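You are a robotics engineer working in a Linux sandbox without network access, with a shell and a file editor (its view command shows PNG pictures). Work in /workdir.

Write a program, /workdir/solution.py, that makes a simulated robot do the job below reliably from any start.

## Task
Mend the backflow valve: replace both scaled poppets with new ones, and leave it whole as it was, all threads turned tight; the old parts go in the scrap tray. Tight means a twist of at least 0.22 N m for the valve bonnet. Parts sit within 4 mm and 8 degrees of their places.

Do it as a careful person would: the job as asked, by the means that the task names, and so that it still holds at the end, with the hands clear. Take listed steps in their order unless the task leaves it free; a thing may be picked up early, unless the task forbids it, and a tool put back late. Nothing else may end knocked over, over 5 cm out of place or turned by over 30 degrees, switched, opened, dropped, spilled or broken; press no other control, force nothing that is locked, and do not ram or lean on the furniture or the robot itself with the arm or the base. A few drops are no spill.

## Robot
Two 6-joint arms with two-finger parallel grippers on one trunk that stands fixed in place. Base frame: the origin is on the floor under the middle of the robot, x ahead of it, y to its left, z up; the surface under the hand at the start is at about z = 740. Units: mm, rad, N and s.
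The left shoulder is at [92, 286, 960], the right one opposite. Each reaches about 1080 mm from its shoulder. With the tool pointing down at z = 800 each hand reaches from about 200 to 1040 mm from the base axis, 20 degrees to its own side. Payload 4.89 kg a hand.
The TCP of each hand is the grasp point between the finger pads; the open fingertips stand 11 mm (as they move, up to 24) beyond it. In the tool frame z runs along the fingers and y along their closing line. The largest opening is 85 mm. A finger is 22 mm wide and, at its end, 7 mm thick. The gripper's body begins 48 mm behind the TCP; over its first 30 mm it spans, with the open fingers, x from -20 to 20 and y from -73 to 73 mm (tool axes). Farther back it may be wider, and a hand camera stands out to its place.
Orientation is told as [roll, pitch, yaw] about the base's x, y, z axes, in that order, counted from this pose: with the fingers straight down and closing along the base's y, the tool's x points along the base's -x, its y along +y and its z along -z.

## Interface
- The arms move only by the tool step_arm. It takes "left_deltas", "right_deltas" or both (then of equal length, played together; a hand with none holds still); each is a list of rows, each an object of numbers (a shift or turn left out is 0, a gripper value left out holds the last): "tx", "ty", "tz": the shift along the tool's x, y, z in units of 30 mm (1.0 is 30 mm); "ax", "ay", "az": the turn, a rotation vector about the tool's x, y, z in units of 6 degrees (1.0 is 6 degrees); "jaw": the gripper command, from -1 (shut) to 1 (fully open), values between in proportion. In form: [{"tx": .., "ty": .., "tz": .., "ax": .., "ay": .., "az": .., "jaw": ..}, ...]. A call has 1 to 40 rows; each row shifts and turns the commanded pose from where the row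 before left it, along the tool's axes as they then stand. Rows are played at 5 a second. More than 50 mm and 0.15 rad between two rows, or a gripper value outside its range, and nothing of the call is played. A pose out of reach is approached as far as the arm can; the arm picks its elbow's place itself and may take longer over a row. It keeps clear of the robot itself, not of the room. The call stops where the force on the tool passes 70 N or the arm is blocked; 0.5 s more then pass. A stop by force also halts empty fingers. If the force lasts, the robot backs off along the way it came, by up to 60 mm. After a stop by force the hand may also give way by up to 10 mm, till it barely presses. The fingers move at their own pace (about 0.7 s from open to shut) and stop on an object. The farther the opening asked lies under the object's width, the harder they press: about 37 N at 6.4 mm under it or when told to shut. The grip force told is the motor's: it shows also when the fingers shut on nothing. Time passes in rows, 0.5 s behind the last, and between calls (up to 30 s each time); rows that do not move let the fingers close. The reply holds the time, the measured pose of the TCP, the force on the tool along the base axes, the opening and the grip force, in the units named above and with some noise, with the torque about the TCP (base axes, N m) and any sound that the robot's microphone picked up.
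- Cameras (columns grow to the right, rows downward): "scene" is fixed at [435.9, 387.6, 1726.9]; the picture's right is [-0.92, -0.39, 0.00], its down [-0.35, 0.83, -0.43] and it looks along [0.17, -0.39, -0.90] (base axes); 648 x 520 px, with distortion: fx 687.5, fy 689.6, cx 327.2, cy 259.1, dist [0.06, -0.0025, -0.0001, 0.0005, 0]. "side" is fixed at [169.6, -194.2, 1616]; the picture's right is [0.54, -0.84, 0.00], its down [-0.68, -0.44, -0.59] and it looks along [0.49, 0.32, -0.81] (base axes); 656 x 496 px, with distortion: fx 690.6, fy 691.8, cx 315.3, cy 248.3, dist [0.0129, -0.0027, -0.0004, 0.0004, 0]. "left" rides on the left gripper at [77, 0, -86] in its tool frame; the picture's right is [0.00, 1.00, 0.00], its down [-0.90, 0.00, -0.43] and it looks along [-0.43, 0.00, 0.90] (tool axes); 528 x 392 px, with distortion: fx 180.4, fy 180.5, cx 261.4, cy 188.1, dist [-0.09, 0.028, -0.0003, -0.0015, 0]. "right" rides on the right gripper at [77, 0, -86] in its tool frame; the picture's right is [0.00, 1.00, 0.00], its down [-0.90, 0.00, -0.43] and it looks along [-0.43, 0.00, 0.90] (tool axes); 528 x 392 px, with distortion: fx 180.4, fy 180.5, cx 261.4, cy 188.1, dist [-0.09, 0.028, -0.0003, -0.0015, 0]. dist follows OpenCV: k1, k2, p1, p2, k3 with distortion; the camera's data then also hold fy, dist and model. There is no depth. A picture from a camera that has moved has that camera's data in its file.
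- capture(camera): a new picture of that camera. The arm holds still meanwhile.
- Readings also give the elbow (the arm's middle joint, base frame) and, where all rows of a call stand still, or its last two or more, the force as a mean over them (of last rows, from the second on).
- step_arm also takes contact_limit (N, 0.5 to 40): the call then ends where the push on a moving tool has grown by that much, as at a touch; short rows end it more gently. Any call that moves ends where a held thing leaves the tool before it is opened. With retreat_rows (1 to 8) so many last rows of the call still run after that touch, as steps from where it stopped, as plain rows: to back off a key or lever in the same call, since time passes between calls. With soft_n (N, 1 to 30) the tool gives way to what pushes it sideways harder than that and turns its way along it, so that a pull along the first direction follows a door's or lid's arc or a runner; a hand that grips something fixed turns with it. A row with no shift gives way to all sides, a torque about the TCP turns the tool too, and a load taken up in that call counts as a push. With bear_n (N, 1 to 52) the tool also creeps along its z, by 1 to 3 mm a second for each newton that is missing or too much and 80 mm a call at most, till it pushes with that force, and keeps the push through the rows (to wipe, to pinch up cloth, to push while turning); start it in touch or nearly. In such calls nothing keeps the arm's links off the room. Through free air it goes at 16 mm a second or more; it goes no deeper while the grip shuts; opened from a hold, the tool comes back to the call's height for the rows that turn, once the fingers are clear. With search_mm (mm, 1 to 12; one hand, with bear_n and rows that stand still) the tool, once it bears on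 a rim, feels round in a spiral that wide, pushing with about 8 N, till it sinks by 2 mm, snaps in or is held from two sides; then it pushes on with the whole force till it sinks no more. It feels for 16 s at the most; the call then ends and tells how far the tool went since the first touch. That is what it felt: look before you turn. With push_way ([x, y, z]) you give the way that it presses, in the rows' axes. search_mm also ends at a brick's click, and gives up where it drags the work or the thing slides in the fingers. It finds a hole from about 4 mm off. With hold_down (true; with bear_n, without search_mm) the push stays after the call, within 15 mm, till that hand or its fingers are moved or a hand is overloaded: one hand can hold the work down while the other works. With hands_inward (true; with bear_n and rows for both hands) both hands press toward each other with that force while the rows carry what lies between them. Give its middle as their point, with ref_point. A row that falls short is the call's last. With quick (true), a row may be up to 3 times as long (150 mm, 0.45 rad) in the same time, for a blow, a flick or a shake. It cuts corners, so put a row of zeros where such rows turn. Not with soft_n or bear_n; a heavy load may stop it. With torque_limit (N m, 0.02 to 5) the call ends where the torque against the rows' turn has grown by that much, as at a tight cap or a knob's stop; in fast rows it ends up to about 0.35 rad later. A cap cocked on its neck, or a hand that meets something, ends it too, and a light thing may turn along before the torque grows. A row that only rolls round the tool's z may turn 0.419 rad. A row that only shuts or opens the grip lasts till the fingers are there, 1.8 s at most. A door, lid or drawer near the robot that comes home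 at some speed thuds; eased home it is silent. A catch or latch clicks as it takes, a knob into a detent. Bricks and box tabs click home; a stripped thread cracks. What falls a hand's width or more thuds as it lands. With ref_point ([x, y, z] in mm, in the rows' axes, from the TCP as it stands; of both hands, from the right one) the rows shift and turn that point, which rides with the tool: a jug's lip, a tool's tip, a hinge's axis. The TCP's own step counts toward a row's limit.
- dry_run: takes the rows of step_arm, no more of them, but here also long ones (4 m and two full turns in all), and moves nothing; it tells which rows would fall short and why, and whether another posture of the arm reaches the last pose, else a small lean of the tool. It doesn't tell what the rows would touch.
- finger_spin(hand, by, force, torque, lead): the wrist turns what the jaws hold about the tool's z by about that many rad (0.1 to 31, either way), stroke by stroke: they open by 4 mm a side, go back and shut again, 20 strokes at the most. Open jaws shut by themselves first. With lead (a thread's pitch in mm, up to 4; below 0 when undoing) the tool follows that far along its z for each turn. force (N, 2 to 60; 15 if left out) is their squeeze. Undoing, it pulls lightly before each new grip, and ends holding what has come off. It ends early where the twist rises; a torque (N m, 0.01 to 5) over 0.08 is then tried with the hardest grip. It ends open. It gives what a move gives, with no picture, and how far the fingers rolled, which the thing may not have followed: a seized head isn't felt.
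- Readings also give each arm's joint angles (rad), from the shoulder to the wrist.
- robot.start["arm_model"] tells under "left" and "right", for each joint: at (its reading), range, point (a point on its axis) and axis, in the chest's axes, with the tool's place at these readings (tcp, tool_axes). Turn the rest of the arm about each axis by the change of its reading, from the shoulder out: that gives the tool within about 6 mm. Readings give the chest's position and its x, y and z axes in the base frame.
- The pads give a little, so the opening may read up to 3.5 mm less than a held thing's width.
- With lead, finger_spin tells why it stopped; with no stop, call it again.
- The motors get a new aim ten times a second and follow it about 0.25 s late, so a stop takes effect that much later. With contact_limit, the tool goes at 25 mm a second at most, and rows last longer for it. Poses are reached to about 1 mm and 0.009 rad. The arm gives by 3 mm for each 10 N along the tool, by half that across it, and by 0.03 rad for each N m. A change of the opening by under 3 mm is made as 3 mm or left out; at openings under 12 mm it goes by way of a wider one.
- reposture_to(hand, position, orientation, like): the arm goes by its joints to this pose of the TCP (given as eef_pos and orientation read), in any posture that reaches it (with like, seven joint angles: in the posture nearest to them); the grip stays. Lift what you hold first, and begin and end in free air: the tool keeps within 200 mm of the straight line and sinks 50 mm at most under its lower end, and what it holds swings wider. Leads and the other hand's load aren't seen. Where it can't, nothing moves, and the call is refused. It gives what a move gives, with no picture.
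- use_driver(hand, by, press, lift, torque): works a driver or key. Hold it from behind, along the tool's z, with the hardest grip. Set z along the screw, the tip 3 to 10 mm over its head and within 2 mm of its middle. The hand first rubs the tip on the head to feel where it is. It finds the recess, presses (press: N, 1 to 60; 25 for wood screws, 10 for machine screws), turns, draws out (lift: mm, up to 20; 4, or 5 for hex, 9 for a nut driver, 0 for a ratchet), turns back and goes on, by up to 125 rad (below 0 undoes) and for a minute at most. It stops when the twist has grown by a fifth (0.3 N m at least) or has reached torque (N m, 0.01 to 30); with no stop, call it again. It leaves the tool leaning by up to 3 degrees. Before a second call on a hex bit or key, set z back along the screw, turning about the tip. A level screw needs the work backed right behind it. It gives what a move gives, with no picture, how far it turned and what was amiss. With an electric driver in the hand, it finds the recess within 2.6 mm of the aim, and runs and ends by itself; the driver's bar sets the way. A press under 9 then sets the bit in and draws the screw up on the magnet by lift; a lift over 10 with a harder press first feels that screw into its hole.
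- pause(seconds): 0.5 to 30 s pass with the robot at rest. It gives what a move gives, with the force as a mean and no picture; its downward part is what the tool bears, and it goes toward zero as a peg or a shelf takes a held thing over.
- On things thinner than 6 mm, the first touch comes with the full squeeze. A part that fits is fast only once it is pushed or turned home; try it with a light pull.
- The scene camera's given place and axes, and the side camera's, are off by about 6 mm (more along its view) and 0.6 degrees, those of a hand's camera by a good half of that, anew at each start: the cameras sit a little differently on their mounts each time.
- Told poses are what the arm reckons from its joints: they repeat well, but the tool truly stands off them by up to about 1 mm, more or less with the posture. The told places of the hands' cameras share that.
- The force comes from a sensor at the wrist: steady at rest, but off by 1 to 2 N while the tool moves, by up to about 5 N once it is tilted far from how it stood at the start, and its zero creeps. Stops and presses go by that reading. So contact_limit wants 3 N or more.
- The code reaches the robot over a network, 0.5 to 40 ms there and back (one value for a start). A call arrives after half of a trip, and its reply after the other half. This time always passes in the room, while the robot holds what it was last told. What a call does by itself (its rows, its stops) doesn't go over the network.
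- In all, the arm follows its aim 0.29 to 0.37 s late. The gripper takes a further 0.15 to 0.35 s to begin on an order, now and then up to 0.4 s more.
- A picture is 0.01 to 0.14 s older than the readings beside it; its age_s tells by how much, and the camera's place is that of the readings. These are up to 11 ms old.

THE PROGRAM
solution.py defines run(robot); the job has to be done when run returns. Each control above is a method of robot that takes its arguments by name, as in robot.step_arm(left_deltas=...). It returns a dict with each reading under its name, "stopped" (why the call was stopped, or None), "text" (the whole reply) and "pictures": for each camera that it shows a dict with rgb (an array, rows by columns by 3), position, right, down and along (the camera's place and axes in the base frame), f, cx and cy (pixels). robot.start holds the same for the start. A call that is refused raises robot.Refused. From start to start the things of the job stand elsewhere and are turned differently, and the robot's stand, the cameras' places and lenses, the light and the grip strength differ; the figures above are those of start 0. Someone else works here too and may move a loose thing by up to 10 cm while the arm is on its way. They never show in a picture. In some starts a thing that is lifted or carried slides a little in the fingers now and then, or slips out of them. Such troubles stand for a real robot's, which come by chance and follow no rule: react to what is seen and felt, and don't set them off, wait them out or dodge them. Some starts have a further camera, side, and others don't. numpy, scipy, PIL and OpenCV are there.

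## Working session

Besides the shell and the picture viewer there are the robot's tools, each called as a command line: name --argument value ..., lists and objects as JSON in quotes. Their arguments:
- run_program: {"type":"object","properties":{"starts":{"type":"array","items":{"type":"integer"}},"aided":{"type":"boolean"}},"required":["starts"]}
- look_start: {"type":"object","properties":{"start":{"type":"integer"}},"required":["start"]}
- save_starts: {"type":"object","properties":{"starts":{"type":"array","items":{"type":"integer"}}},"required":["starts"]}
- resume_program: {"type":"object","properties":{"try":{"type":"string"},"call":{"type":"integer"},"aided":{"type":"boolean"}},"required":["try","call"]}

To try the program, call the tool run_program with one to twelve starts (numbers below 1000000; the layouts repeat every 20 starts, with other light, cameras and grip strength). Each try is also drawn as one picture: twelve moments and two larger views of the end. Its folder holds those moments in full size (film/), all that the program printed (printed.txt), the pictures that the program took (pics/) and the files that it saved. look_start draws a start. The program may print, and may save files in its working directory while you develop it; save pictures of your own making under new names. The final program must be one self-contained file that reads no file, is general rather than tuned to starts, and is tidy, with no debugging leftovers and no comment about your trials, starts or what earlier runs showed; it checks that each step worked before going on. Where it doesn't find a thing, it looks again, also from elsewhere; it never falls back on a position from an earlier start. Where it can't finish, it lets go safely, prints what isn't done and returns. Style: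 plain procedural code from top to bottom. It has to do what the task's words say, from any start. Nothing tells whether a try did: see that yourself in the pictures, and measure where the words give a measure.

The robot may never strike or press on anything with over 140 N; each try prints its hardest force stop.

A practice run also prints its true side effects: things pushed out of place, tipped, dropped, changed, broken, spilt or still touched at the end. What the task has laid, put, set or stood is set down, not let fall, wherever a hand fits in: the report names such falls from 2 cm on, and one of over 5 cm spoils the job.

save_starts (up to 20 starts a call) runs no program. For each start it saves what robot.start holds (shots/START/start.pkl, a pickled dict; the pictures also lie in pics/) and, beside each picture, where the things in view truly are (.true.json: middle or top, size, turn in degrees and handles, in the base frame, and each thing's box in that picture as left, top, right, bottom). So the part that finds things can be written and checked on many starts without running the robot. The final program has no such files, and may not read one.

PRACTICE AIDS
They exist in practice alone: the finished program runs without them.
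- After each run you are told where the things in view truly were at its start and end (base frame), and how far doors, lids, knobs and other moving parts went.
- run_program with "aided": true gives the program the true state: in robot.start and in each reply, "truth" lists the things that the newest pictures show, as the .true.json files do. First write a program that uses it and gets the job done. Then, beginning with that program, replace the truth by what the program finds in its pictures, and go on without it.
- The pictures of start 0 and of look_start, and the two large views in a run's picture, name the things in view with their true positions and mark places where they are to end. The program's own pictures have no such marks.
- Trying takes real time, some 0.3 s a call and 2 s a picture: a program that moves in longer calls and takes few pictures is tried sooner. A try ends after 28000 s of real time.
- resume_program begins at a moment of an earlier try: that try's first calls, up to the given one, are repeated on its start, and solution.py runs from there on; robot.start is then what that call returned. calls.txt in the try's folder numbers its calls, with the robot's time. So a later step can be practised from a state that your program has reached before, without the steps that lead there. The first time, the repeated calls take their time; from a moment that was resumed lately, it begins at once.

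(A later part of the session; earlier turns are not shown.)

```bash
cd /workdir; for s in 1 2 3 4 5 6 7 8 9 10 11 12; do echo "== $s"; grep -E "HELD|MOVED|LOST|search|TRAY" runs/007_start$s/printed.txt | cut -c1-160 | head -40; done
```

```text
== 1
   HELD grip valve bonnet [ 0.2  0.2 20.1] tilt 0 yaw 80.0 w 38.7
   HELD lift valve bonnet [ 0.3 -0.  20.7] tilt 0 yaw 175.0 w 38.7
   HELD over valve bonnet [-0.2  0.2 20.1] tilt 0 yaw -150.0 w 38.7
   HELD hover valve bonnet [-0.1  0.3 20.5] tilt 0 yaw -150.0 w 38.7
   HELD grip valve bonnet [ 0.1  0.  20.7] tilt 0 yaw 80.0 w 39.3
   HELD lift valve bonnet [ 0.2 -0.6 20.6] tilt 0 yaw -179.0 w 39.3
   HELD over valve bonnet [ 0.5  0.  20.1] tilt 0 yaw -150.0 w 39.3
   HELD hover valve bonnet [ 0.2 -0.  20.7] tilt 0 yaw -150.0 w 38.7
   HELD grip spring retainer [ 0.2  0.2 19.2] tilt 0 yaw -90.0 w 26.7
   HELD lift spring retainer [-0.  -0.  19.2] tilt 0 yaw -90.0 w 26.7
   HELD over spring retainer [-0.3 -0.4 18.8] tilt 0 yaw -90.0 w 26.7
   HELD hover spring retainer [-0.4  0.3 19.4] tilt 0 yaw -90.0 w 26.7
   HELD grip valve spring [-0.1 -0.6 28.3] tilt 0 yaw -90.0 w 20.4
   HELD lift valve spring [-0.3  0.3 28. ] tilt 0 yaw -90.0 w 20.4
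   HELD over valve spring [-0.   0.5 28.5] tilt 0 yaw -90.0 w 20.4
   HELD hover valve spring [ 0.3 -0.2 28.6] tilt 0 yaw -90.0 w 20.4
   HELD grip scaled poppet [-0.4 -0.1 32. ] tilt 0 yaw -90.0 w 12.0
   HELD lift scaled poppet [-0.7 -0.4 31.5] tilt 0 yaw -90.0 w 12.0
   TRAY [635. 225.] [635.0, 225.0, 752.0] -90.0
   HELD over scaled poppet [-0.8 -0.2 32.4] tilt 0 yaw -90.0 w 12.0
   HELD hover scaled poppet [-0.   0.1 31.4] tilt 0 yaw -91.0 w 12.0
   HELD grip spring retainer [-0.7  0.3 18.6] tilt 0 yaw -90.0 w 26.7
   HELD lift spring retainer [-1.3  0.4 18.3] tilt 0 yaw -90.0 w 26.7
   HELD over spring retainer [-0.9 -0.2 18.6] tilt 0 yaw -90.0 w 26.7
   HELD hover spring retainer [-0.7 -0.3 19.3] tilt 0 yaw -90.0 w 26.7
   HELD grip valve spring [-0.7  0.2 27.4] tilt 0 yaw -90.0 w 20.4
   HELD lift valve spring [-0.6  0.  27.8] tilt 0 yaw -90.0 w 20.4
   HELD over valve spring [-0.7  0.2 27.2] tilt 0 yaw -90.0 w 20.4
   HELD hover valve spring [-0.9  0.6 27.7] tilt 0 yaw -90.0 w 20.4
   HELD grip scaled poppet [-0.1  0.1 31.9] tilt 0 yaw -90.0 w 12.0
   HELD lift scaled poppet [-0.3  0.1 32.2] tilt 0 yaw -90.0 w 12.0
   TRAY [635. 225.] [635.0, 225.0, 752.0] -90.0
   HELD over scaled poppet [-0.1 -0.2 32.3] tilt 0 yaw -90.0 w 12.0
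   HELD hover scaled poppet [-0.3 -0.1 31.5] tilt 0 yaw -90.0 w 12.0
   HELD grip poppet [ 0.2  0.7 31.5] tilt 0 yaw 6.0 w 12.0
   HELD lift poppet [-0.4 -0.  31.5] tilt 0 yaw 6.0 w 12.0
   HELD over poppet [ 0.3  0.6 31.4] tilt 0 yaw 6.0 w 12.0
   HELD hover poppet [ 0.1 -0.2 31.4] tilt 0 yaw 6.0 w 12.0
   HELD grip poppet [ 0.5  0.6 32.2] tilt 1 yaw 166.0 w 12.0
   HELD lift poppet [ 0.3 -0.1 32.5] tilt 1 yaw 166.0 w 12.0
== 2
   HELD grip valve bonnet [ 0.3  0.5 19.4] tilt 0 yaw 80.0 w 38.7
   HELD lift valve bonnet [-0.4  0.7 20. ] tilt 0 yaw -174.0 w 38.7
   HELD over valve bonnet [-0.6  0.4 19.9] tilt 0 yaw -150.0 w 38.7
   HELD hover valve bonnet [ 0.1  0.2 19.7] tilt 0 yaw -150.0 w 38.7
   HELD grip valve bonnet [ 0.5 -0.  20.4] tilt 0 yaw 80.0 w 39.0
   HELD lift valve bonnet [-0.4  0.5 20.9] tilt 0 yaw -169.0 w 39.0
   HELD over valve bonnet [-0.1 -0.1 20.7] tilt 0 yaw -150.0 w 39.0
   HELD hover valve bonnet [ 0.2  0.4 20.1] tilt 0 yaw -150.0 w 39.0
   HELD grip spring retainer [-0.2  0.2 19.2] tilt 0 yaw -90.0 w 26.9
   HELD lift spring retainer [-0.5  0.1 18.9] tilt 0 yaw -90.0 w 26.9
   HELD over spring retainer [ 0.3  0.1 19. ] tilt 0 yaw -90.0 w 26.9
   HELD hover spring retainer [-0.3  0.2 19. ] tilt 0 yaw -90.0 w 26.9
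   HELD grip valve spring [-0.2 -0.1 28.1] tilt 0 yaw -90.0 w 20.5
   HELD lift valve spring [-0.1 -0.1 28.1] tilt 0 yaw -90.0 w 20.5
   HELD over valve spring [-0.5  0.1 28.2] tilt 0 yaw -90.0 w 20.5
   HELD hover valve spring [-0.1  0.1 28.2] tilt 0 yaw -90.0 w 20.5
   HELD grip scaled poppet [-0.1 -0.3 31.9] tilt 0 yaw -90.0 w 12.2
   HELD lift scaled poppet [-0.1 -0.2 31.7] tilt 0 yaw -90.0 w 12.2
   TRAY [735. 325.] [735.0, 325.0, 752.0] -90.0
   HELD over scaled poppet [-0.4  0.6 31.7] tilt 0 yaw -90.0 w 12.2
   HELD hover scaled poppet [-0.2  0.6 31.5] tilt 0 yaw -90.0 w 12.2
   HELD grip spring retainer [-0.3  0.4 19.5] tilt 0 yaw -90.0 w 26.9
   HELD lift spring retainer [-0.1 -0.1 19.7] tilt 0 yaw -90.0 w 26.9
   HELD over spring retainer [ 0.   0.1 19.5] tilt 0 yaw -90.0 w 26.9
   HELD hover spring retainer [-0.5 -0.2 19.6] tilt 0 yaw -90.0 w 26.9
   HELD grip valve spring [-0.1  0.2 28.1] tilt 0 yaw -90.0 w 20.5
   HELD lift valve spring [-0.3  0.  28.2] tilt 0 yaw -90.0 w 20.5
   HELD over valve spring [ 0.  -0.1 27.8] tilt 0 yaw -90.0 w 20.5
   HELD hover valve spring [ 0.2  0.2 27.9] tilt 0 yaw -90.0 w 20.5
   HELD grip scaled poppet [-0.1  0.  32.2] tilt 0 yaw -90.0 w 12.2
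   HELD lift scaled poppet [ 0.   0.  32.2] tilt 0 yaw -90.0 w 12.2
   TRAY [735. 325.] [735.0, 325.0, 752.0] -90.0
   HELD over scaled poppet [ 0.2  0.6 31.7] tilt 0 yaw -90.0 w 12.2
   HELD hover scaled poppet [ 0.   0.  32.5] tilt 0 yaw -90.0 w 12.2
   HELD grip poppet [ 0.7 -0.1 31.8] tilt 1 yaw 153.0 w 12.2
   HELD lift poppet [ 0.4  0.2 32.2] tilt 0 yaw 153.0 w 12.2
   HELD over poppet [ 0.7 -0.2 31. ] tilt 0 yaw 153.0 w 12.2
   HELD hover poppet [ 0.6  0.1 31.5] tilt 0 yaw 153.0 w 12.2
   HELD grip poppet [-0.7 -0.6 32.3] tilt 1 yaw -71.0 w 12.2
   HELD lift poppet [-1.  -0.7 32.5] tilt 0 yaw -71.0 w 12.2
== 3
   HELD grip valve bonnet [ 0.5  0.4 20. ] tilt 0 yaw 80.0 w 38.8
   HELD lift valve bonnet [-0.1 -0.2 20.3] tilt 0 yaw -178.0 w 38.8
   HELD over valve bonnet [ 0.6  0.  19.7] tilt 0 yaw -150.0 w 38.8
   HELD hover valve bonnet [ 0.1  0.1 20.2] tilt 0 yaw -150.0 w 38.8
   HELD grip valve bonnet [ 0.5 -0.2 19.7] tilt 0 yaw 80.0 w 38.8
   HELD lift valve bonnet [ 0.1 -0.  19.7] tilt 1 yaw -172.0 w 38.8
   HELD over valve bonnet [-0.1  0.4 22.3] tilt 2 yaw -150.0 w 38.8
   HELD hover valve bonnet [-0.2  0.2 22.6] tilt 2 yaw -150.0 w 38.8
   HELD grip spring retainer [ 0.2  0.1 18.7] tilt 0 yaw -90.0 w 26.8
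   HELD lift spring retainer [-0.4  0.2 18.7] tilt 0 yaw -90.0 w 26.8
   HELD over spring retainer [-0.3 -0.3 19. ] tilt 0 yaw -90.0 w 26.8
   HELD hover spring retainer [-0.7 -0.3 18.5] tilt 0 yaw -89.0 w 26.8
   HELD grip valve spring [-0.1  0.6 27.9] tilt 0 yaw -90.0 w 20.4
   HELD lift valve spring [-0.2  0.7 27.5] tilt 0 yaw -90.0 w 20.4
   HELD over valve spring [ 0.2 -0.  28.2] tilt 0 yaw -90.0 w 20.4
   HELD hover valve spring [-0.3  0.4 27.6] tilt 0 yaw -90.0 w 20.4
   HELD grip scaled poppet [ 0.4 -0.2 32.4] tilt 0 yaw -90.0 w 12.0
   HELD lift scaled poppet [ 0.3 -0.1 32.2] tilt 0 yaw -90.0 w 12.0
   TRAY [735. 275.] [735.0, 275.0, 752.0] -90.0
   HELD over scaled poppet [ 0.2 -0.1 32. ] tilt 0 yaw -90.0 w 12.0
   HELD hover scaled poppet [-0.1  0.1 32.1] tilt 0 yaw -90.0 w 12.0
   HELD grip spring retainer [-0.1  0.4 19.2] tilt 0 yaw -90.0 w 26.8
   HELD lift spring retainer [-0.   0.4 19.1] tilt 0 yaw -90.0 w 26.8
   HELD over spring retainer [ 0.2 -0.1 19. ] tilt 0 yaw -90.0 w 26.8
   HELD hover spring retainer [ 0.6  0.1 19.3] tilt 0 yaw -90.0 w 26.8
   HELD grip valve spring [-0.5  0.1 28.4] tilt 0 yaw -90.0 w 20.4
   HELD lift valve spring [-0.4 -0.1 28.6] tilt 0 yaw -90.0 w 20.4
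   HELD over valve spring [-0.3 -0.2 28.3] tilt 0 yaw -90.0 w 20.4
   HELD hover valve spring [-0.9  0.1 29.2] tilt 0 yaw -90.0 w 20.4
   HELD grip scaled poppet [-0.1 -0.4 31.7] tilt 0 yaw -90.0 w 12.0
   HELD lift scaled poppet [-0.1 -0.3 31.4] tilt 0 yaw -90.0 w 12.0
   TRAY [735. 275.] [735.0, 275.0, 752.0] -90.0
   HELD over scaled poppet [-0.5 -0.3 31.3] tilt 0 yaw -90.0 w 12.0
   HELD hover scaled poppet [-0.2 -0.1 31.5] tilt 0 yaw -90.0 w 12.0
   HELD grip poppet [ 0.1  0.2 31.5] tilt 0 yaw 120.0 w 12.0
   HELD lift poppet [-0.1  0.2 31.5] tilt 0 yaw 120.0 w 12.0
   HELD over poppet [-0.1  0.2 31. ] tilt 0 yaw 120.0 w 12.0
   HELD hover poppet [-0.2  0.2 31.1] tilt 0 yaw 120.0 w 12.0
   HELD grip poppet [-0.3  0.1 31.8] tilt 0 yaw -94.0 w 12.0
   HELD lift poppet [-0.5  0.  31.8] tilt 0 yaw -94.0 w 12.0
== 4
   HELD grip valve bonnet [ 0.8  0.3 20.1] tilt 0 yaw 80.0 w 38.7
   HELD lift valve bonnet [ 0.2  0.3 20.4] tilt 0 yaw -178.0 w 38.7
   HELD over valve bonnet [ 0.2  0.1 20.9] tilt 0 yaw -150.0 w 38.7
   HELD hover valve bonnet [-0.2 -0.2 20.3] tilt 0 yaw -150.0 w 38.7
   HELD grip valve bonnet [-0.4  0.3 20. ] tilt 0 yaw 80.0 w 38.7
   HELD lift valve bonnet [-0.8 -0.3 19.7] tilt 0 yaw -171.0 w 38.7
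   HELD over valve bonnet [-1.1  0.2 20. ] tilt 0 yaw -150.0 w 38.7
   HELD hover valve bonnet [-0.8 -0.  20.1] tilt 0 yaw -150.0 w 38.7
   HELD grip spring retainer [-0.1  0.1 18.6] tilt 0 yaw -90.0 w 26.8
   HELD lift spring retainer [-0.3  0.1 18.6] tilt 0 yaw -90.0 w 26.8
   HELD over spring retainer [-0.1  0.6 18.8] tilt 0 yaw -90.0 w 26.8
   HELD hover spring retainer [-0.1  0.2 19. ] tilt 0 yaw -90.0 w 26.8
   HELD grip valve spring [-0.3  0.4 28.4] tilt 0 yaw -90.0 w 20.5
   HELD lift valve spring [-0.7 -0.2 29. ] tilt 0 yaw -90.0 w 20.5
   HELD over valve spring [-0.4  0.3 29. ] tilt 0 yaw -90.0 w 20.5
   HELD hover valve spring [-0.9 -0.1 28.4] tilt 0 yaw -90.0 w 20.5
   HELD grip scaled poppet [ 0.1  0.1 32. ] tilt 0 yaw -90.0 w 12.1
   HELD lift scaled poppet [-0.   0.  31.7] tilt 0 yaw -90.0 w 12.1
   TRAY [635. 325.] [635.0, 325.0, 752.0] -90.0
   HELD over scaled poppet [ 0.2  0.1 32.2] tilt 0 yaw -90.0 w 12.1
   HELD hover scaled poppet [ 0.1  0.7 32.1] tilt 0 yaw -83.0 w 12.1
   HELD grip spring retainer [-0.2  0.7 18.8] tilt 0 yaw -90.0 w 26.8
   HELD lift spring retainer [-0.3  0.7 18.6] tilt 0 yaw -90.0 w 26.8
   HELD over spring retainer [-0.4  0.6 18.9] tilt 0 yaw -90.0 w 26.8
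   HELD hover spring retainer [-0.   0.6 19.2] tilt 0 yaw -90.0 w 26.8
   HELD grip valve spring [-0.5  0.3 28.2] tilt 0 yaw -90.0 w 20.5
   HELD lift valve spring [-0.7  0.4 28.4] tilt 0 yaw -90.0 w 20.5
   HELD over valve spring [ 0.1  0.  28.1] tilt 0 yaw -90.0 w 20.5
   HELD hover valve spring [-0.4 -0.1 28.7] tilt 0 yaw -90.0 w 20.5
   HELD grip scaled poppet [-0.1  0.3 32.1] tilt 0 yaw -90.0 w 12.1
   HELD lift scaled poppet [-0.5  0.2 32.6] tilt 0 yaw -90.0 w 12.1
   TRAY [635. 325.] [635.0, 325.0, 752.0] -90.0
   HELD over scaled poppet [-0.5  0.8 32.4] tilt 0 yaw -90.0 w 12.1
   HELD hover scaled poppet [ 0.1  0.9 32.2] tilt 0 yaw -98.0 w 12.1
   HELD grip poppet [-0.2 -0.3 32.5] tilt 0 yaw -78.0 w 11.7
   HELD lift poppet [-0.9  0.2 32.2] tilt 0 yaw -78.0 w 11.7
   HELD over poppet [-0.8  0.3 32.5] tilt 0 yaw -78.0 w 11.7
   HELD hover poppet [-0.9  0.3 32.6] tilt 0 yaw -78.0 w 11.7
   HELD grip poppet [ 0.9  0.4 32. ] tilt 0 yaw -117.0 w 12.1
   HELD lift poppet [ 1.3  0.2 32. ] tilt 0 yaw -117.0 w 12.1
== 5
   HELD grip valve bonnet [-0.1 -0.5 20.5] tilt 0 yaw 80.0 w 38.9
   HELD lift valve bonnet [-0.3  0.8 21.1] tilt 0 yaw 179.0 w 38.9
   HELD over valve bonnet [-0.9  0.1 21.4] tilt 0 yaw -150.0 w 38.9
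   HELD hover valve bonnet [-1.1 -0.2 20.5] tilt 0 yaw -150.0 w 38.9
   HELD grip valve bonnet [ 0.4 -0.2 20.4] tilt 0 yaw 80.0 w 38.9
   HELD lift valve bonnet [-0.3  0.7 20.4] tilt 0 yaw -176.0 w 38.9
   HELD over valve bonnet [-0.1 -0.1 19.9] tilt 0 yaw -150.0 w 38.9
   HELD hover valve bonnet [-0.4  0.6 20.1] tilt 0 yaw -150.0 w 38.9
   HELD grip spring retainer [ 0.2  0.7 18.3] tilt 0 yaw -90.0 w 26.8
   HELD lift spring retainer [ 0.6  0.1 18.7] tilt 0 yaw -90.0 w 26.8
   HELD over spring retainer [ 0.  -0.  18.5] tilt 0 yaw -90.0 w 26.8
   HELD hover spring retainer [ 0.5  0.3 18.8] tilt 0 yaw -90.0 w 26.8
   HELD grip valve spring [-0.4  0.4 28.4] tilt 0 yaw -90.0 w 20.4
   HELD lift valve spring [-0.5  0.6 28. ] tilt 0 yaw -90.0 w 20.4
   HELD over valve spring [-0.6  0.5 28.5] tilt 0 yaw -90.0 w 20.4
   HELD hover valve spring [-0.5  0.3 28.6] tilt 0 yaw -90.0 w 20.4
   HELD grip scaled poppet [ 0.5  0.2 32. ] tilt 0 yaw -90.0 w 12.0
   HELD lift scaled poppet [-0.1  0.1 32.1] tilt 0 yaw -90.0 w 12.0
   TRAY [735. 225.] [735.0, 225.0, 752.0] -90.0
   HELD over scaled poppet [-0.1  0.6 31.3] tilt 0 yaw -90.0 w 12.0
   HELD hover scaled poppet [ 0.2  0.1 32.3] tilt 0 yaw -90.0 w 12.0
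   HELD grip spring retainer [-0.6  0.  19.2] tilt 0 yaw -90.0 w 26.8
   HELD lift spring retainer [-0.8  0.2 19.2] tilt 0 yaw -90.0 w 26.8
   HELD over spring retainer [-0.3  0.6 18.6] tilt 0 yaw -76.0 w 25.9
   HELD hover spring retainer [-0.9  0.7 18.6] tilt 0 yaw -76.0 w 25.9
   HELD grip valve spring [-0.5  0.5 28.1] tilt 0 yaw -90.0 w 20.4
   HELD lift valve spring [-0.2  0.5 28.1] tilt 0 yaw -90.0 w 20.4
   HELD over valve spring [-0.2 -0.1 28.2] tilt 0 yaw -90.0 w 20.4
   HELD hover valve spring [-1.1 -0.1 28.5] tilt 0 yaw -90.0 w 20.4
   HELD grip scaled poppet [-0.5  0.2 31.9] tilt 0 yaw -90.0 w 12.0
   HELD lift scaled poppet [ 0.2  0.8 31.6] tilt 0 yaw -90.0 w 12.0
   TRAY [735. 225.] [735.0, 225.0, 752.0] -90.0
   HELD over scaled poppet [-0.   0.1 31.8] tilt 0 yaw -90.0 w 12.0
   HELD hover scaled poppet [-0.1  0.2 31.6] tilt 0 yaw -90.0 w 12.0
   HELD grip poppet [-0.   0.2 32.8] tilt 0 yaw 18.0 w 12.0
   HELD lift poppet [ 0.1  0.2 32.8] tilt 0 yaw 18.0 w 12.0
   HELD over poppet [ 0.3 -0.4 32.3] tilt 0 yaw 18.0 w 12.0
   HELD hover poppet [ 0.4 -0.1 33. ] tilt 0 yaw 18.0 w 12.0
   HELD grip poppet [-0.1 -0.4 32.1] tilt 1 yaw -87.0 w 12.0
   HELD lift poppet [ 0.8  0.2 31.8] tilt 1 yaw -87.0 w 12.0
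== 6
   HELD grip valve bonnet [ 0.3 -0.2 20.3] tilt 0 yaw 80.0 w 38.9
   HELD lift valve bonnet [ 0.2 -0.1 19.6] tilt 0 yaw -170.0 w 38.9
   HELD over valve bonnet [-0.1 -0.1 20.3] tilt 0 yaw -150.0 w 38.9
   HELD hover valve bonnet [ 0.   0.5 20.2] tilt 0 yaw -150.0 w 38.9
   HELD grip valve bonnet [ 0.  -0.1 20. ] tilt 0 yaw 80.0 w 38.9
   HELD lift valve bonnet [-0.6  0.1 19.9] tilt 0 yaw -165.0 w 38.9
   HELD over valve bonnet [-1.   0.2 20. ] tilt 0 yaw -150.0 w 38.9
   HELD hover valve bonnet [-0.8  0.  19.6] tilt 0 yaw -150.0 w 38.9
   HELD grip spring retainer [ 0.1 -0.4 18.7] tilt 0 yaw -90.0 w 26.9
   HELD lift spring retainer [ 0.2 -0.4 18.7] tilt 0 yaw -90.0 w 26.9
   HELD over spring retainer [ 0.1  0.1 18.7] tilt 0 yaw -90.0 w 26.9
   HELD hover spring retainer [ 0.5  0.2 19. ] tilt 0 yaw -90.0 w 26.9
   HELD grip valve spring [ 0.6  0.3 27.8] tilt 0 yaw -90.0 w 20.4
   HELD lift valve spring [ 0.5  0.4 27.5] tilt 0 yaw -90.0 w 20.4
   HELD over valve spring [ 1.3  0.2 28.2] tilt 0 yaw -90.0 w 20.4
   HELD hover valve spring [ 0.4 -0.1 27.8] tilt 0 yaw -90.0 w 20.4
   HELD grip scaled poppet [-0.   0.3 31.7] tilt 0 yaw -90.0 w 12.0
   HELD lift scaled poppet [-0.5  0.  32. ] tilt 0 yaw -90.0 w 12.0
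   TRAY [735. 375.] [735.0, 375.0, 752.0] -90.0
   HELD over scaled poppet [ 0.2  0.1 32.3] tilt 0 yaw -90.0 w 12.0
   HELD hover scaled poppet [-0.1  0.5 32.3] tilt 0 yaw -90.0 w 12.0
   HELD grip spring retainer [-0.1 -0.1 18.9] tilt 0 yaw -90.0 w 26.9
   HELD lift spring retainer [ 0.1  0.2 19. ] tilt 0 yaw -90.0 w 26.9
   HELD over spring retainer [ 0.  -0.3 18.4] tilt 0 yaw -90.0 w 26.9
   HELD hover spring retainer [-0.4  0.1 18.9] tilt 0 yaw -90.0 w 26.9
   HELD grip valve spring [-0.2 -0.  28.4] tilt 0 yaw -90.0 w 20.4
< truncated lines 233-263 >
...aw -90.0 w 20.5
   HELD grip scaled poppet [-0.4  0.3 31.3] tilt 0 yaw -90.0 w 12.0
   HELD lift scaled poppet [-0.  -0.2 31.2] tilt 0 yaw -90.0 w 12.0
   TRAY [635. 275.] [635.0, 275.0, 752.0] -90.0
   HELD over scaled poppet [ 0.2  0.8 31.1] tilt 0 yaw -90.0 w 12.0
   HELD hover scaled poppet [ 0.1 -0.2 31.6] tilt 0 yaw -90.0 w 12.0
   HELD grip spring retainer [ 0.1 -0.2 19.1] tilt 0 yaw -90.0 w 26.9
   HELD lift spring retainer [-0.3  0.7 18.7] tilt 0 yaw -90.0 w 26.9
   HELD over spring retainer [ 0.4  0.3 18.8] tilt 0 yaw -90.0 w 26.9
   HELD hover spring retainer [-0.3  0.3 18.8] tilt 0 yaw -90.0 w 26.9
   HELD grip valve spring [-0.5  0.2 27.9] tilt 0 yaw -90.0 w 20.5
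   HELD lift valve spring [-0.6  0.2 28.5] tilt 0 yaw -90.0 w 20.5
   HELD over valve spring [-0.4 -0.2 27.8] tilt 0 yaw -90.0 w 20.5
   HELD hover valve spring [-0.3 -0.2 28.4] tilt 0 yaw -90.0 w 20.5
   HELD grip scaled poppet [-0.5  0.1 32.5] tilt 0 yaw -90.0 w 12.0
   HELD lift scaled poppet [-0.3  0.2 32.2] tilt 0 yaw -90.0 w 12.0
   TRAY [635. 275.] [635.0, 275.0, 752.0] -90.0
   HELD over scaled poppet [-0.7 -0.1 32.4] tilt 0 yaw -90.0 w 12.0
   HELD hover scaled poppet [ 0.3 -0.4 32.7] tilt 0 yaw -90.0 w 12.0
   HELD grip poppet [ 0.6  0.4 31.6] tilt 0 yaw 88.0 w 12.0
   HELD lift poppet [ 0.5  0.4 31.6] tilt 0 yaw 88.0 w 12.0
   HELD over poppet [ 0.3 -0.2 31.6] tilt 0 yaw 88.0 w 12.0
   HELD hover poppet [ 0.4 -0.1 31.5] tilt 0 yaw 88.0 w 12.0
   HELD grip poppet [ 0.2  0.5 31.9] tilt 0 yaw 124.0 w 11.5
   HELD lift poppet [-0.2  0.2 31.9] tilt 0 yaw 124.0 w 11.5
== 8
   HELD grip valve bonnet [ 0.   0.1 20. ] tilt 0 yaw 80.0 w 38.9
   HELD lift valve bonnet [-0.1  0.6 20.6] tilt 0 yaw 175.0 w 38.9
   HELD over valve bonnet [-0.1 -0.4 20.1] tilt 0 yaw -150.0 w 38.9
   HELD hover valve bonnet [-0.6 -0.1 20.8] tilt 0 yaw -150.0 w 38.9
   HELD grip valve bonnet [ 0.1 -0.2 19.9] tilt 1 yaw 80.0 w 38.9
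   HELD lift valve bonnet [ 0.2  0.3 20. ] tilt 1 yaw -180.0 w 38.9
   HELD over valve bonnet [-0.3 -0.4 20.2] tilt 1 yaw -150.0 w 38.9
   HELD hover valve bonnet [-0.1 -0.2 20. ] tilt 0 yaw -150.0 w 38.9
   HELD grip spring retainer [-0.   0.  19.2] tilt 0 yaw -90.0 w 26.8
   HELD lift spring retainer [-0.2  0.  19.3] tilt 0 yaw -90.0 w 26.8
   HELD over spring retainer [ 0.5  0.5 19.3] tilt 0 yaw -90.0 w 26.8
   HELD hover spring retainer [-0.3  0.5 18.8] tilt 0 yaw -90.0 w 26.8
   HELD grip valve spring [ 0.6  0.1 28. ] tilt 0 yaw -90.0 w 20.4
   HELD lift valve spring [ 1.2 -0.2 28. ] tilt 0 yaw -90.0 w 20.4
   HELD over valve spring [ 0.6  0.4 27.8] tilt 0 yaw -90.0 w 20.4
   HELD hover valve spring [ 0.9 -0.  28.1] tilt 0 yaw -90.0 w 20.4
   HELD grip scaled poppet [ 0.2 -0.1 32.7] tilt 0 yaw -90.0 w 12.0
   HELD lift scaled poppet [-0.1  0.  32.3] tilt 0 yaw -90.0 w 12.0
   TRAY [635. 225.] [635.0, 225.0, 752.0] -90.0
   HELD over scaled poppet [-0.   0.5 32.8] tilt 0 yaw -90.0 w 12.0
   HELD hover scaled poppet [ 0.9  0.5 32.8] tilt 0 yaw -90.0 w 12.0
   HELD grip spring retainer [-0.1 -0.  19. ] tilt 0 yaw -90.0 w 26.8
   HELD lift spring retainer [-0.1  0.4 18.9] tilt 0 yaw -90.0 w 26.8
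   HELD over spring retainer [-0.3 -0.2 19.5] tilt 0 yaw -90.0 w 26.8
   HELD hover spring retainer [-0.2  0.4 18.9] tilt 0 yaw -90.0 w 26.8
   HELD grip valve spring [ 0.3 -0.  28.1] tilt 0 yaw -90.0 w 20.4
   HELD lift valve spring [ 0.1 -0.1 27.7] tilt 0 yaw -90.0 w 20.4
   HELD over valve spring [ 0.4  0.5 28.1] tilt 0 yaw -90.0 w 20.4
   HELD hover valve spring [-0.3 -0.1 28.2] tilt 0 yaw -90.0 w 20.4
   HELD grip scaled poppet [ 0.3  0.3 32. ] tilt 0 yaw -90.0 w 12.0
   HELD lift scaled poppet [ 0.   0.5 32.5] tilt 0 yaw -90.0 w 12.0
   TRAY [635. 225.] [635.0, 225.0, 752.0] -90.0
   HELD over scaled poppet [-0.2 -0.1 31.6] tilt 0 yaw -90.0 w 12.0
   HELD hover scaled poppet [ 0.2  0.1 32. ] tilt 0 yaw -90.0 w 12.0
   HELD grip poppet [ 1.4  0.5 32.4] tilt 0 yaw -164.0 w 12.0
   HELD lift poppet [ 0.9  0.4 32. ] tilt 0 yaw -164.0 w 12.0
   HELD over poppet [ 1.9  0.3 32.4] tilt 1 yaw -164.0 w 12.0
   HELD hover poppet [ 1.   0.1 32.6] tilt 1 yaw -164.0 w 12.0
   HELD grip poppet [-0.   0.5 32.5] tilt 0 yaw -143.0 w 12.0
   HELD lift poppet [ 0.9  0.  32.6] tilt 0 yaw -143.0 w 12.0
== 9
   HELD grip valve bonnet [ 0.4 -0.  19.5] tilt 0 yaw 80.0 w 38.8
   HELD lift valve bonnet [-0.1  0.2 19.5] tilt 0 yaw -172.0 w 38.8
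   HELD over valve bonnet [ 0.2  0.6 19.6] tilt 0 yaw -150.0 w 38.8
   HELD hover valve bonnet [ 0.3  0.8 19.9] tilt 0 yaw -150.0 w 38.8
   HELD grip valve bonnet [ 0.3 -0.6 20.8] tilt 0 yaw 80.0 w 38.8
   HELD lift valve bonnet [-0.2  0.1 20.6] tilt 0 yaw -166.0 w 38.8
   HELD over valve bonnet [ 0.5  0.  19.8] tilt 0 yaw -150.0 w 38.8
   HELD hover valve bonnet [ 0.3 -0.1 19.8] tilt 0 yaw -150.0 w 38.8
   HELD grip spring retainer [-0.3 -0.1 18.8] tilt 0 yaw -90.0 w 26.7
   HELD lift spring retainer [-0.3  0.2 18.2] tilt 0 yaw -78.0 w 26.4
   HELD over spring retainer [-0.2  0.6 18. ] tilt 0 yaw -78.0 w 26.4
   HELD hover spring retainer [-0.2 -0.4 17.1] tilt 0 yaw -78.0 w 26.4
   HELD grip valve spring [ 0.2  0.4 27.9] tilt 0 yaw -90.0 w 20.5
   HELD lift valve spring [-0.   0.4 27.8] tilt 0 yaw -90.0 w 20.5
   HELD over valve spring [ 0.4  0.8 27.8] tilt 0 yaw -90.0 w 20.5
   HELD hover valve spring [ 0.5  0.3 28. ] tilt 0 yaw -90.0 w 20.5
   HELD grip scaled poppet [ 0.3  0.  31.8] tilt 0 yaw -90.0 w 12.1
   HELD lift scaled poppet [-0.1  0.1 32.4] tilt 0 yaw -90.0 w 12.1
   TRAY [685. 375.] [685.0, 375.0, 752.0] -90.0
   HELD over scaled poppet [-0.  -0.3 31.6] tilt 0 yaw -90.0 w 12.1
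   HELD hover scaled poppet [ 1.   0.8 32.1] tilt 0 yaw -90.0 w 12.1
   HELD grip spring retainer [ 0.3  0.3 19. ] tilt 0 yaw -90.0 w 26.7
   HELD lift spring retainer [ 0.3  0.2 19.3] tilt 0 yaw -90.0 w 26.7
   HELD over spring retainer [ 0.   0.1 18.8] tilt 0 yaw -90.0 w 26.7
   HELD hover spring retainer [ 0.8 -0.3 18.8] tilt 0 yaw -90.0 w 26.7
   HELD grip valve spring [ 0.6  0.9 28.7] tilt 0 yaw -90.0 w 20.5
   HELD lift valve spring [-0.1  0.3 28.8] tilt 0 yaw -90.0 w 20.5
   HELD over valve spring [ 0.7  0.7 29. ] tilt 0 yaw -90.0 w 20.5
   HELD hover valve spring [ 0.4  0.8 28.3] tilt 0 yaw -90.0 w 20.5
   HELD grip scaled poppet [-0.1  0.6 32.1] tilt 1 yaw -90.0 w 12.1
   HELD lift scaled poppet [-0.2  0.4 32.3] tilt 1 yaw -90.0 w 12.1
   TRAY [685. 375.] [685.0, 375.0, 752.0] -90.0
   HELD over scaled poppet [-0.3  0.1 31.5] tilt 0 yaw -90.0 w 12.1
   HELD hover scaled poppet [ 0.1  0.4 31.6] tilt 0 yaw -91.0 w 12.1
   HELD grip poppet [ 1.5 -0.3 32.1] tilt 0 yaw -154.0 w 12.1
   HELD lift poppet [ 1.6 -0.1 32.2] tilt 0 yaw -154.0 w 12.1
   HELD over poppet [ 1.3  0.2 32.1] tilt 0 yaw -154.0 w 12.1
   HELD hover poppet [ 0.7 -0.1 32.5] tilt 0 yaw -154.0 w 12.1
   HELD grip poppet [-0.1  0.2 32.2] tilt 0 yaw -81.0 w 11.5
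   HELD lift poppet [-0.3  0.2 32.2] tilt 0 yaw -81.0 w 11.5
== 10
   HELD grip valve bonnet [-0.2  0.2 20. ] tilt 0 yaw 80.0 w 38.9
   HELD lift valve bonnet [ 0.3 -0.3 20. ] tilt 0 yaw -174.0 w 38.9
   HELD over valve bonnet [ 0.1  0.6 20. ] tilt 0 yaw -150.0 w 38.9
   HELD hover valve bonnet [ 0.4 -0.1 19.9] tilt 0 yaw -150.0 w 38.9
   HELD grip valve bonnet [ 0.4  0.  20.7] tilt 0 yaw 80.0 w 38.9
   HELD lift valve bonnet [ 1.1  0.2 20.7] tilt 0 yaw -169.0 w 38.9
   HELD over valve bonnet [ 0.8 -0.3 19.8] tilt 0 yaw -150.0 w 38.9
   HELD hover valve bonnet [ 0.5 -0.  20.1] tilt 0 yaw -150.0 w 38.9
   HELD grip spring retainer [ 0.  -0.1 19.3] tilt 0 yaw -90.0 w 26.9
   HELD lift spring retainer [-0.4 -0.4 19.4] tilt 0 yaw -90.0 w 26.9
   HELD over spring retainer [ 0.1 -0.1 18.7] tilt 0 yaw -90.0 w 26.9
   HELD hover spring retainer [-0.4 -0.  19.2] tilt 0 yaw -90.0 w 26.9
   HELD grip valve spring [-0.6  0.5 28. ] tilt 0 yaw -90.0 w 20.4
   HELD lift valve spring [-0.5 -0.1 28.2] tilt 0 yaw -90.0 w 20.4
   HELD over valve spring [-0.9  0.6 28.3] tilt 0 yaw -90.0 w 20.4
   HELD hover valve spring [-0.6  0.3 28.3] tilt 0 yaw -90.0 w 20.4
   HELD grip scaled poppet [ 0.3  0.3 31.8] tilt 0 yaw -90.0 w 12.0
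   HELD lift scaled poppet [ 0.1 -0.4 32. ] tilt 0 yaw -90.0 w 12.0
   TRAY [735. 325.] [735.0, 325.0, 752.0] -90.0
   HELD over scaled poppet [ 0.5 -0.1 31.7] tilt 0 yaw -90.0 w 12.0
   HELD hover scaled poppet [ 0.6  0.4 31.5] tilt 1 yaw -90.0 w 12.0
   HELD grip spring retainer [-0.4  0.  19.3] tilt 0 yaw -90.0 w 26.9
   HELD lift spring retainer [-0.2  0.6 19.2] tilt 0 yaw -90.0 w 26.9
   HELD over spring retainer [-0.5  0.2 18.9] tilt 0 yaw -90.0 w 26.9
   HELD hover spring retainer [-0.1  0.2 19.1] tilt 0 yaw -90.0 w 26.9
   HELD grip valve spring [ 0.   0.5 28.1] tilt 0 yaw -90.0 w 20.4
   HELD lift valve spring [ 0.1  0.2 28.4] tilt 0 yaw -90.0 w 20.4
   HELD over valve spring [ 0.   0.4 27.7] tilt 0 yaw -90.0 w 20.4
   HELD hover valve spring [ 0.1 -0.2 28.3] tilt 0 yaw -90.0 w 20.4
   HELD grip scaled poppet [ 0.4  0.5 32.3] tilt 0 yaw -90.0 w 12.0
   HELD lift scaled poppet [ 0.2  0.4 32.1] tilt 0 yaw -90.0 w 12.0
   TRAY [735. 325.] [735.0, 325.0, 752.0] -90.0
   HELD over scaled poppet [-0.  -0.1 32. ] tilt 0 yaw -90.0 w 12.0
   HELD hover scaled poppet [ 0.   0.  31.9] tilt 0 yaw -90.0 w 12.0
   HELD grip poppet [ 0.9 -0.4 32.6] tilt 0 yaw -141.0 w 12.0
   HELD lift poppet [ 0.6  0.5 32.9] tilt 0 yaw -141.0 w 12.0
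   HELD over poppet [ 1.3  0.2 31.7] tilt 0 yaw -141.0 w 12.0
   HELD hover poppet [ 1.5  0.1 31.7] tilt 0 yaw -141.0 w 12.0
   HELD grip poppet [-0.3 -0.1 31.4] tilt 0 yaw -138.0 w 12.0
   HELD lift poppet [ 0.1 -0.2 30.7] tilt 0 yaw -138.0 w 12.0
== 11
   HELD grip valve bonnet [-0.3 -0.1 19.6] tilt 0 yaw 80.0 w 38.8
   HELD lift valve bonnet [ 0.2 -0.7 19.3] tilt 0 yaw -179.0 w 38.8
   HELD over valve bonnet [-0.2 -0.  19.7] tilt 1 yaw -150.0 w 38.8
   HELD hover valve bonnet [ 0.2  0.1 20.1] tilt 0 yaw -150.0 w 38.8
   HELD grip valve bonnet [ 0.9 -0.4 20.1] tilt 0 yaw 80.0 w 38.8
   HELD lift valve bonnet [-0.  -0.3 24.5] tilt 4 yaw -174.0 w 38.8
   HELD over valve bonnet [ 0.3 -0.4 24.7] tilt 3 yaw -150.0 w 38.8
   HELD hover valve bonnet [ 0.8 -0.1 24.2] tilt 3 yaw -150.0 w 38.8
   HELD grip spring retainer [-0. -0. 19.] tilt 0 yaw -90.0 w 26.8
   HELD lift spring retainer [ 0.3  0.1 18.7] tilt 0 yaw -90.0 w 26.8
   HELD over spring retainer [ 0.1  0.3 18.8] tilt 0 yaw -90.0 w 26.8
   HELD hover spring retainer [ 0.1  0.1 19.2] tilt 0 yaw -89.0 w 26.8
   HELD grip valve spring [-0.1  0.3 28. ] tilt 0 yaw -90.0 w 20.4
   HELD lift valve spring [-0.2 -0.1 27.7] tilt 0 yaw -90.0 w 20.4
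   HELD over valve spring [-0.3 -0.3 28.6] tilt 0 yaw -90.0 w 20.4
   HELD hover valve spring [-0.4 -0.5 28.1] tilt 0 yaw -90.0 w 20.4
   HELD grip scaled poppet [ 0.3  0.1 32.4] tilt 0 yaw -90.0 w 12.0
   HELD lift scaled poppet [ 0.1  0.1 32.2] tilt 0 yaw -90.0 w 12.0
   TRAY [685. 275.] [685.0, 275.0, 752.0] -90.0
   HELD over scaled poppet [ 0.2 -0.  32.8] tilt 0 yaw -90.0 w 12.0
   HELD hover scaled poppet [ 0.3  0.5 31.9] tilt 0 yaw -90.0 w 12.0
   HELD grip spring retainer [-0.7 -0.1 19.5] tilt 0 yaw -90.0 w 26.8
   HELD lift spring retainer [-0.9  0.1 19.8] tilt 0 yaw -90.0 w 26.8
   HELD over spring retainer [-0.4  0.3 19.4] tilt 0 yaw -90.0 w 26.8
   HELD hover spring retainer [-0.7  0.1 19.4] tilt 0 yaw -90.0 w 26.8
   HELD grip valve spring [-0.2 -0.4 28.3] tilt 0 yaw -90.0 w 20.4
   HELD lift valve spring [-0.4 -0.3 28.1] tilt 0 yaw -90.0 w 20.4
   HELD over valve spring [-0.1  0.  27.9] tilt 0 yaw -89.0 w 20.4
   HELD hover valve spring [ 0.2  0.3 27.9] tilt 0 yaw -89.0 w 20.4
   HELD grip scaled poppet [ 0.   0.2 31.8] tilt 0 yaw -90.0 w 12.0
   HELD lift scaled poppet [-0.2  0.2 32.1] tilt 0 yaw -90.0 w 12.0
   TRAY [685. 275.] [685.0, 275.0, 752.0] -90.0
   HELD over scaled poppet [-0.3 -0.1 32. ] tilt 0 yaw -90.0 w 12.0
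   HELD hover scaled poppet [-0.1  0.1 32.4] tilt 0 yaw -90.0 w 12.0
   HELD grip poppet [ 0.4 -0.5 32.4] tilt 0 yaw -175.0 w 12.0
   HELD lift poppet [ 0.3 -0.4 32.2] tilt 0 yaw -175.0 w 12.0
   HELD over poppet [-0.5  0.1 31.8] tilt 0 yaw -175.0 w 12.0
   HELD hover poppet [-0.2 -0.6 32.4] tilt 0 yaw -175.0 w 12.0
   HELD grip poppet [ 0.3  0.2 31.9] tilt 0 yaw 141.0 w 12.0
   HELD lift poppet [ 1.   0.1 31.8] tilt 0 yaw 141.0 w 12.0
== 12
   HELD grip valve bonnet [-0.3  0.7 20.1] tilt 0 yaw 80.0 w 38.9
   HELD lift valve bonnet [-1.   1.  23.2] tilt 2 yaw 175.0 w 38.9
   HELD over valve bonnet [-1.1  0.1 23.2] tilt 2 yaw -150.0 w 38.9
   HELD hover valve bonnet [ 0.7 -0.  27.2] tilt 0 yaw -150.0 w 38.9
search l 100.6 p [458.5, -74.9, 794.9] o [0.003, 0.002, -0.019] F [0.2, 1.8, 1.5] T -0.02 w 38.9 g 26.8  | the left tool went since the first touch: [3.2, -0.1,
   HELD grip valve bonnet [ 0.7  0.7 19.5] tilt 0 yaw 80.0 w 38.9
   HELD lift valve bonnet [-0.1  0.4 19.6] tilt 0 yaw -179.0 w 38.9
   HELD over valve bonnet [-0.3 -0.3 20.2] tilt 0 yaw -150.0 w 38.9
   HELD hover valve bonnet [-0.1  0.7 20.4] tilt 0 yaw -150.0 w 38.9
   HELD grip spring retainer [-0.1  0.5 19.4] tilt 0 yaw -90.0 w 26.9
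   HELD lift spring retainer [-0.4  0.2 19.1] tilt 0 yaw -90.0 w 26.9
   HELD over spring retainer [-0.   0.2 19.5] tilt 0 yaw -90.0 w 26.9
   HELD hover spring retainer [ 0.3  0.4 19.5] tilt 0 yaw -90.0 w 26.9
   HELD grip valve spring [ 0.2  0.5 28. ] tilt 0 yaw -90.0 w 20.4
   HELD lift valve spring [-0.4 -0.3 27.4] tilt 0 yaw -90.0 w 20.4
   HELD over valve spring [ 0.7 -0.  27.7] tilt 0 yaw -90.0 w 20.4
   HELD hover valve spring [ 0.4 -0.3 28. ] tilt 0 yaw -90.0 w 20.4
   HELD grip scaled poppet [ 0.1 -0.  31.7] tilt 0 yaw -90.0 w 12.0
   HELD lift scaled poppet [ 0.2  0.1 31.9] tilt 0 yaw -90.0 w 12.0
   TRAY [635. 225.] [635.0, 225.0, 752.0] -90.0
   HELD over scaled poppet [ 0.6  0.8 31.8] tilt 0 yaw -90.0 w 12.0
   HELD hover scaled poppet [-0.1  0.  31.3] tilt 0 yaw -90.0 w 12.0
   HELD grip spring retainer [-0.2 -0.3 19. ] tilt 0 yaw -90.0 w 26.9
   HELD lift spring retainer [-0.1  0.  19.1] tilt 0 yaw -90.0 w 26.9
   HELD over spring retainer [-0.2  0.7 18.9] tilt 0 yaw -90.0 w 26.9
   HELD hover spring retainer [ 0.1  0.2 18.2] tilt 0 yaw -90.0 w 26.9
   HELD grip valve spring [-0.3  0.5 28.3] tilt 0 yaw -90.0 w 20.4
   HELD lift valve spring [-0.2 -0.2 27.8] tilt 0 yaw -90.0 w 20.4
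   HELD over valve spring [ 0.2 -0.6 28.2] tilt 0 yaw -90.0 w 20.4
   HELD hover valve spring [ 0.1  0.4 27.4] tilt 0 yaw -90.0 w 20.4
   HELD grip scaled poppet [ 0.1  0.4 31.6] tilt 0 yaw -90.0 w 12.0
   HELD lift scaled poppet [-0.1 -0.3 31.8] tilt 0 yaw -90.0 w 12.0
   TRAY [635. 225.] [635.0, 225.0, 752.0] -90.0
   HELD over scaled poppet [-0.5 -0.2 31.5] tilt 0 yaw -90.0 w 12.0
   HELD hover scaled poppet [-0.2  0.5 31.2] tilt 0 yaw -90.0 w 12.0
   HELD grip poppet [ 0.4  0.5 32.3] tilt 1 yaw 17.0 w 12.0
   HELD lift poppet [ 0.2  0.3 32.1] tilt 0 yaw 17.0 w 12.0
   HELD over poppet [ 0.2  0.1 32.3] tilt 0 yaw 17.0 w 12.0
   HELD hover poppet [ 0.2  0.2 32. ] tilt 0 yaw 17.0 w 12.0
   HELD grip poppet [-0.4 -0.4 31.6] tilt 0 yaw -117.0 w 12.0
```

```bash
cd /workdir; python - <<'E'
import re,numpy as np
nom={'valve bonnet':20.2,'spring retainer':19,'valve spring':28,'scaled poppet':32,'poppet':32}
for s in range(1,13):
    L=open(f'runs/007_start{s}/printed.txt').read().split('\n')
    for i,l in enumerate(L):
        m=re.match(r'\s+HELD (\w+) ([a-z ]+) \[(.*)\] tilt (\d+)',l)
        if m:
            d=np.array(m[3].split(),float)
            if abs(d[2]-nom[m[2]])>1.6 or np.hypot(*d[:2])>1.8 or int(m[4])>1: print(s,l.strip()[:90])
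        elif re.search('MOVED|MISSED|search|again',l): print(s,l.strip()[:230])
        elif 'PUT' in l:
            d=float(l.split()[-1])
            if abs(d)>2: print(s,l.strip())
E
```

```text
3 HELD over valve bonnet [-0.1  0.4 22.3] tilt 2 yaw -150.0 w 38.8
3 HELD hover valve bonnet [-0.2  0.2 22.6] tilt 2 yaw -150.0 w 38.8
3 PUT valve bonnet dz 2.3
5 HELD lift valve bonnet [  5.9 -11.2 145.7] tilt 0 yaw -144.0 w 28.8
5 HELD over valve bonnet [ -0.7 -77.4  90.5] tilt 0 yaw -152.0 w 0.0
6 HELD lift valve bonnet [-58.  -50.2 156.8] tilt 95 yaw -145.0 w 0.0
7 HELD over valve bonnet [-0.4  0.3 22.1] tilt 0 yaw -150.0 w 38.9
8 HELD over poppet [ 1.9  0.3 32.4] tilt 1 yaw -164.0 w 12.0
8 HELD over valve bonnet [ 0.   0.3 24.7] tilt 0 yaw -150.0 w 38.9
8 HELD hover valve bonnet [-0.4 -0.3 24.7] tilt 0 yaw -150.0 w 38.9
8 PUT valve bonnet dz 3.3
8 HELD grip valve bonnet [ 0.2 -0.3 21.8] tilt 0 yaw -150.0 w 38.9
8 HELD hover valve bonnet [ 0.8  0.2 21.8] tilt 0 yaw -150.0 w 38.9
9 HELD hover spring retainer [-0.2 -0.4 17.1] tilt 0 yaw -78.0 w 26.4
9 MOVED low spring retainer [504. 375.] {'name': 'spring retainer', 'centre': [449.0, 384.0, 746.0], 'size': [27.0, 27.0, 12.0], 'yaw': -90.0, 'tilt': 0, 'foot_top_z': [740.0, 752.0]}
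11 HELD lift valve bonnet [-0.  -0.3 24.5] tilt 4 yaw -174.0 w 38.8
11 HELD over valve bonnet [ 0.3 -0.4 24.7] tilt 3 yaw -150.0 w 38.8
11 HELD hover valve bonnet [ 0.8 -0.1 24.2] tilt 3 yaw -150.0 w 38.8
11 PUT valve bonnet dz 4.7
12 HELD lift valve bonnet [-1.   1.  23.2] tilt 2 yaw 175.0 w 38.9
12 HELD over valve bonnet [-1.1  0.1 23.2] tilt 2 yaw -150.0 w 38.9
12 HELD hover valve bonnet [ 0.7 -0.  27.2] tilt 0 yaw -150.0 w 38.9
12 PUT valve bonnet dz 6.2
12 search l 100.6 p [458.5, -74.9, 794.9] o [0.003, 0.002, -0.019] F [0.2, 1.8, 1.5] T -0.02 w 38.9 g 26.8  | the left tool went since the first touch: [3.2, -0.1, -1.0]
12 PUT again valve bonnet dz 4.9
12 HELD hover valve bonnet [-0.7  0.1 21.9] tilt 0 yaw -150.0 w 38.9
12 PUT valve bonnet dz 2.2
```

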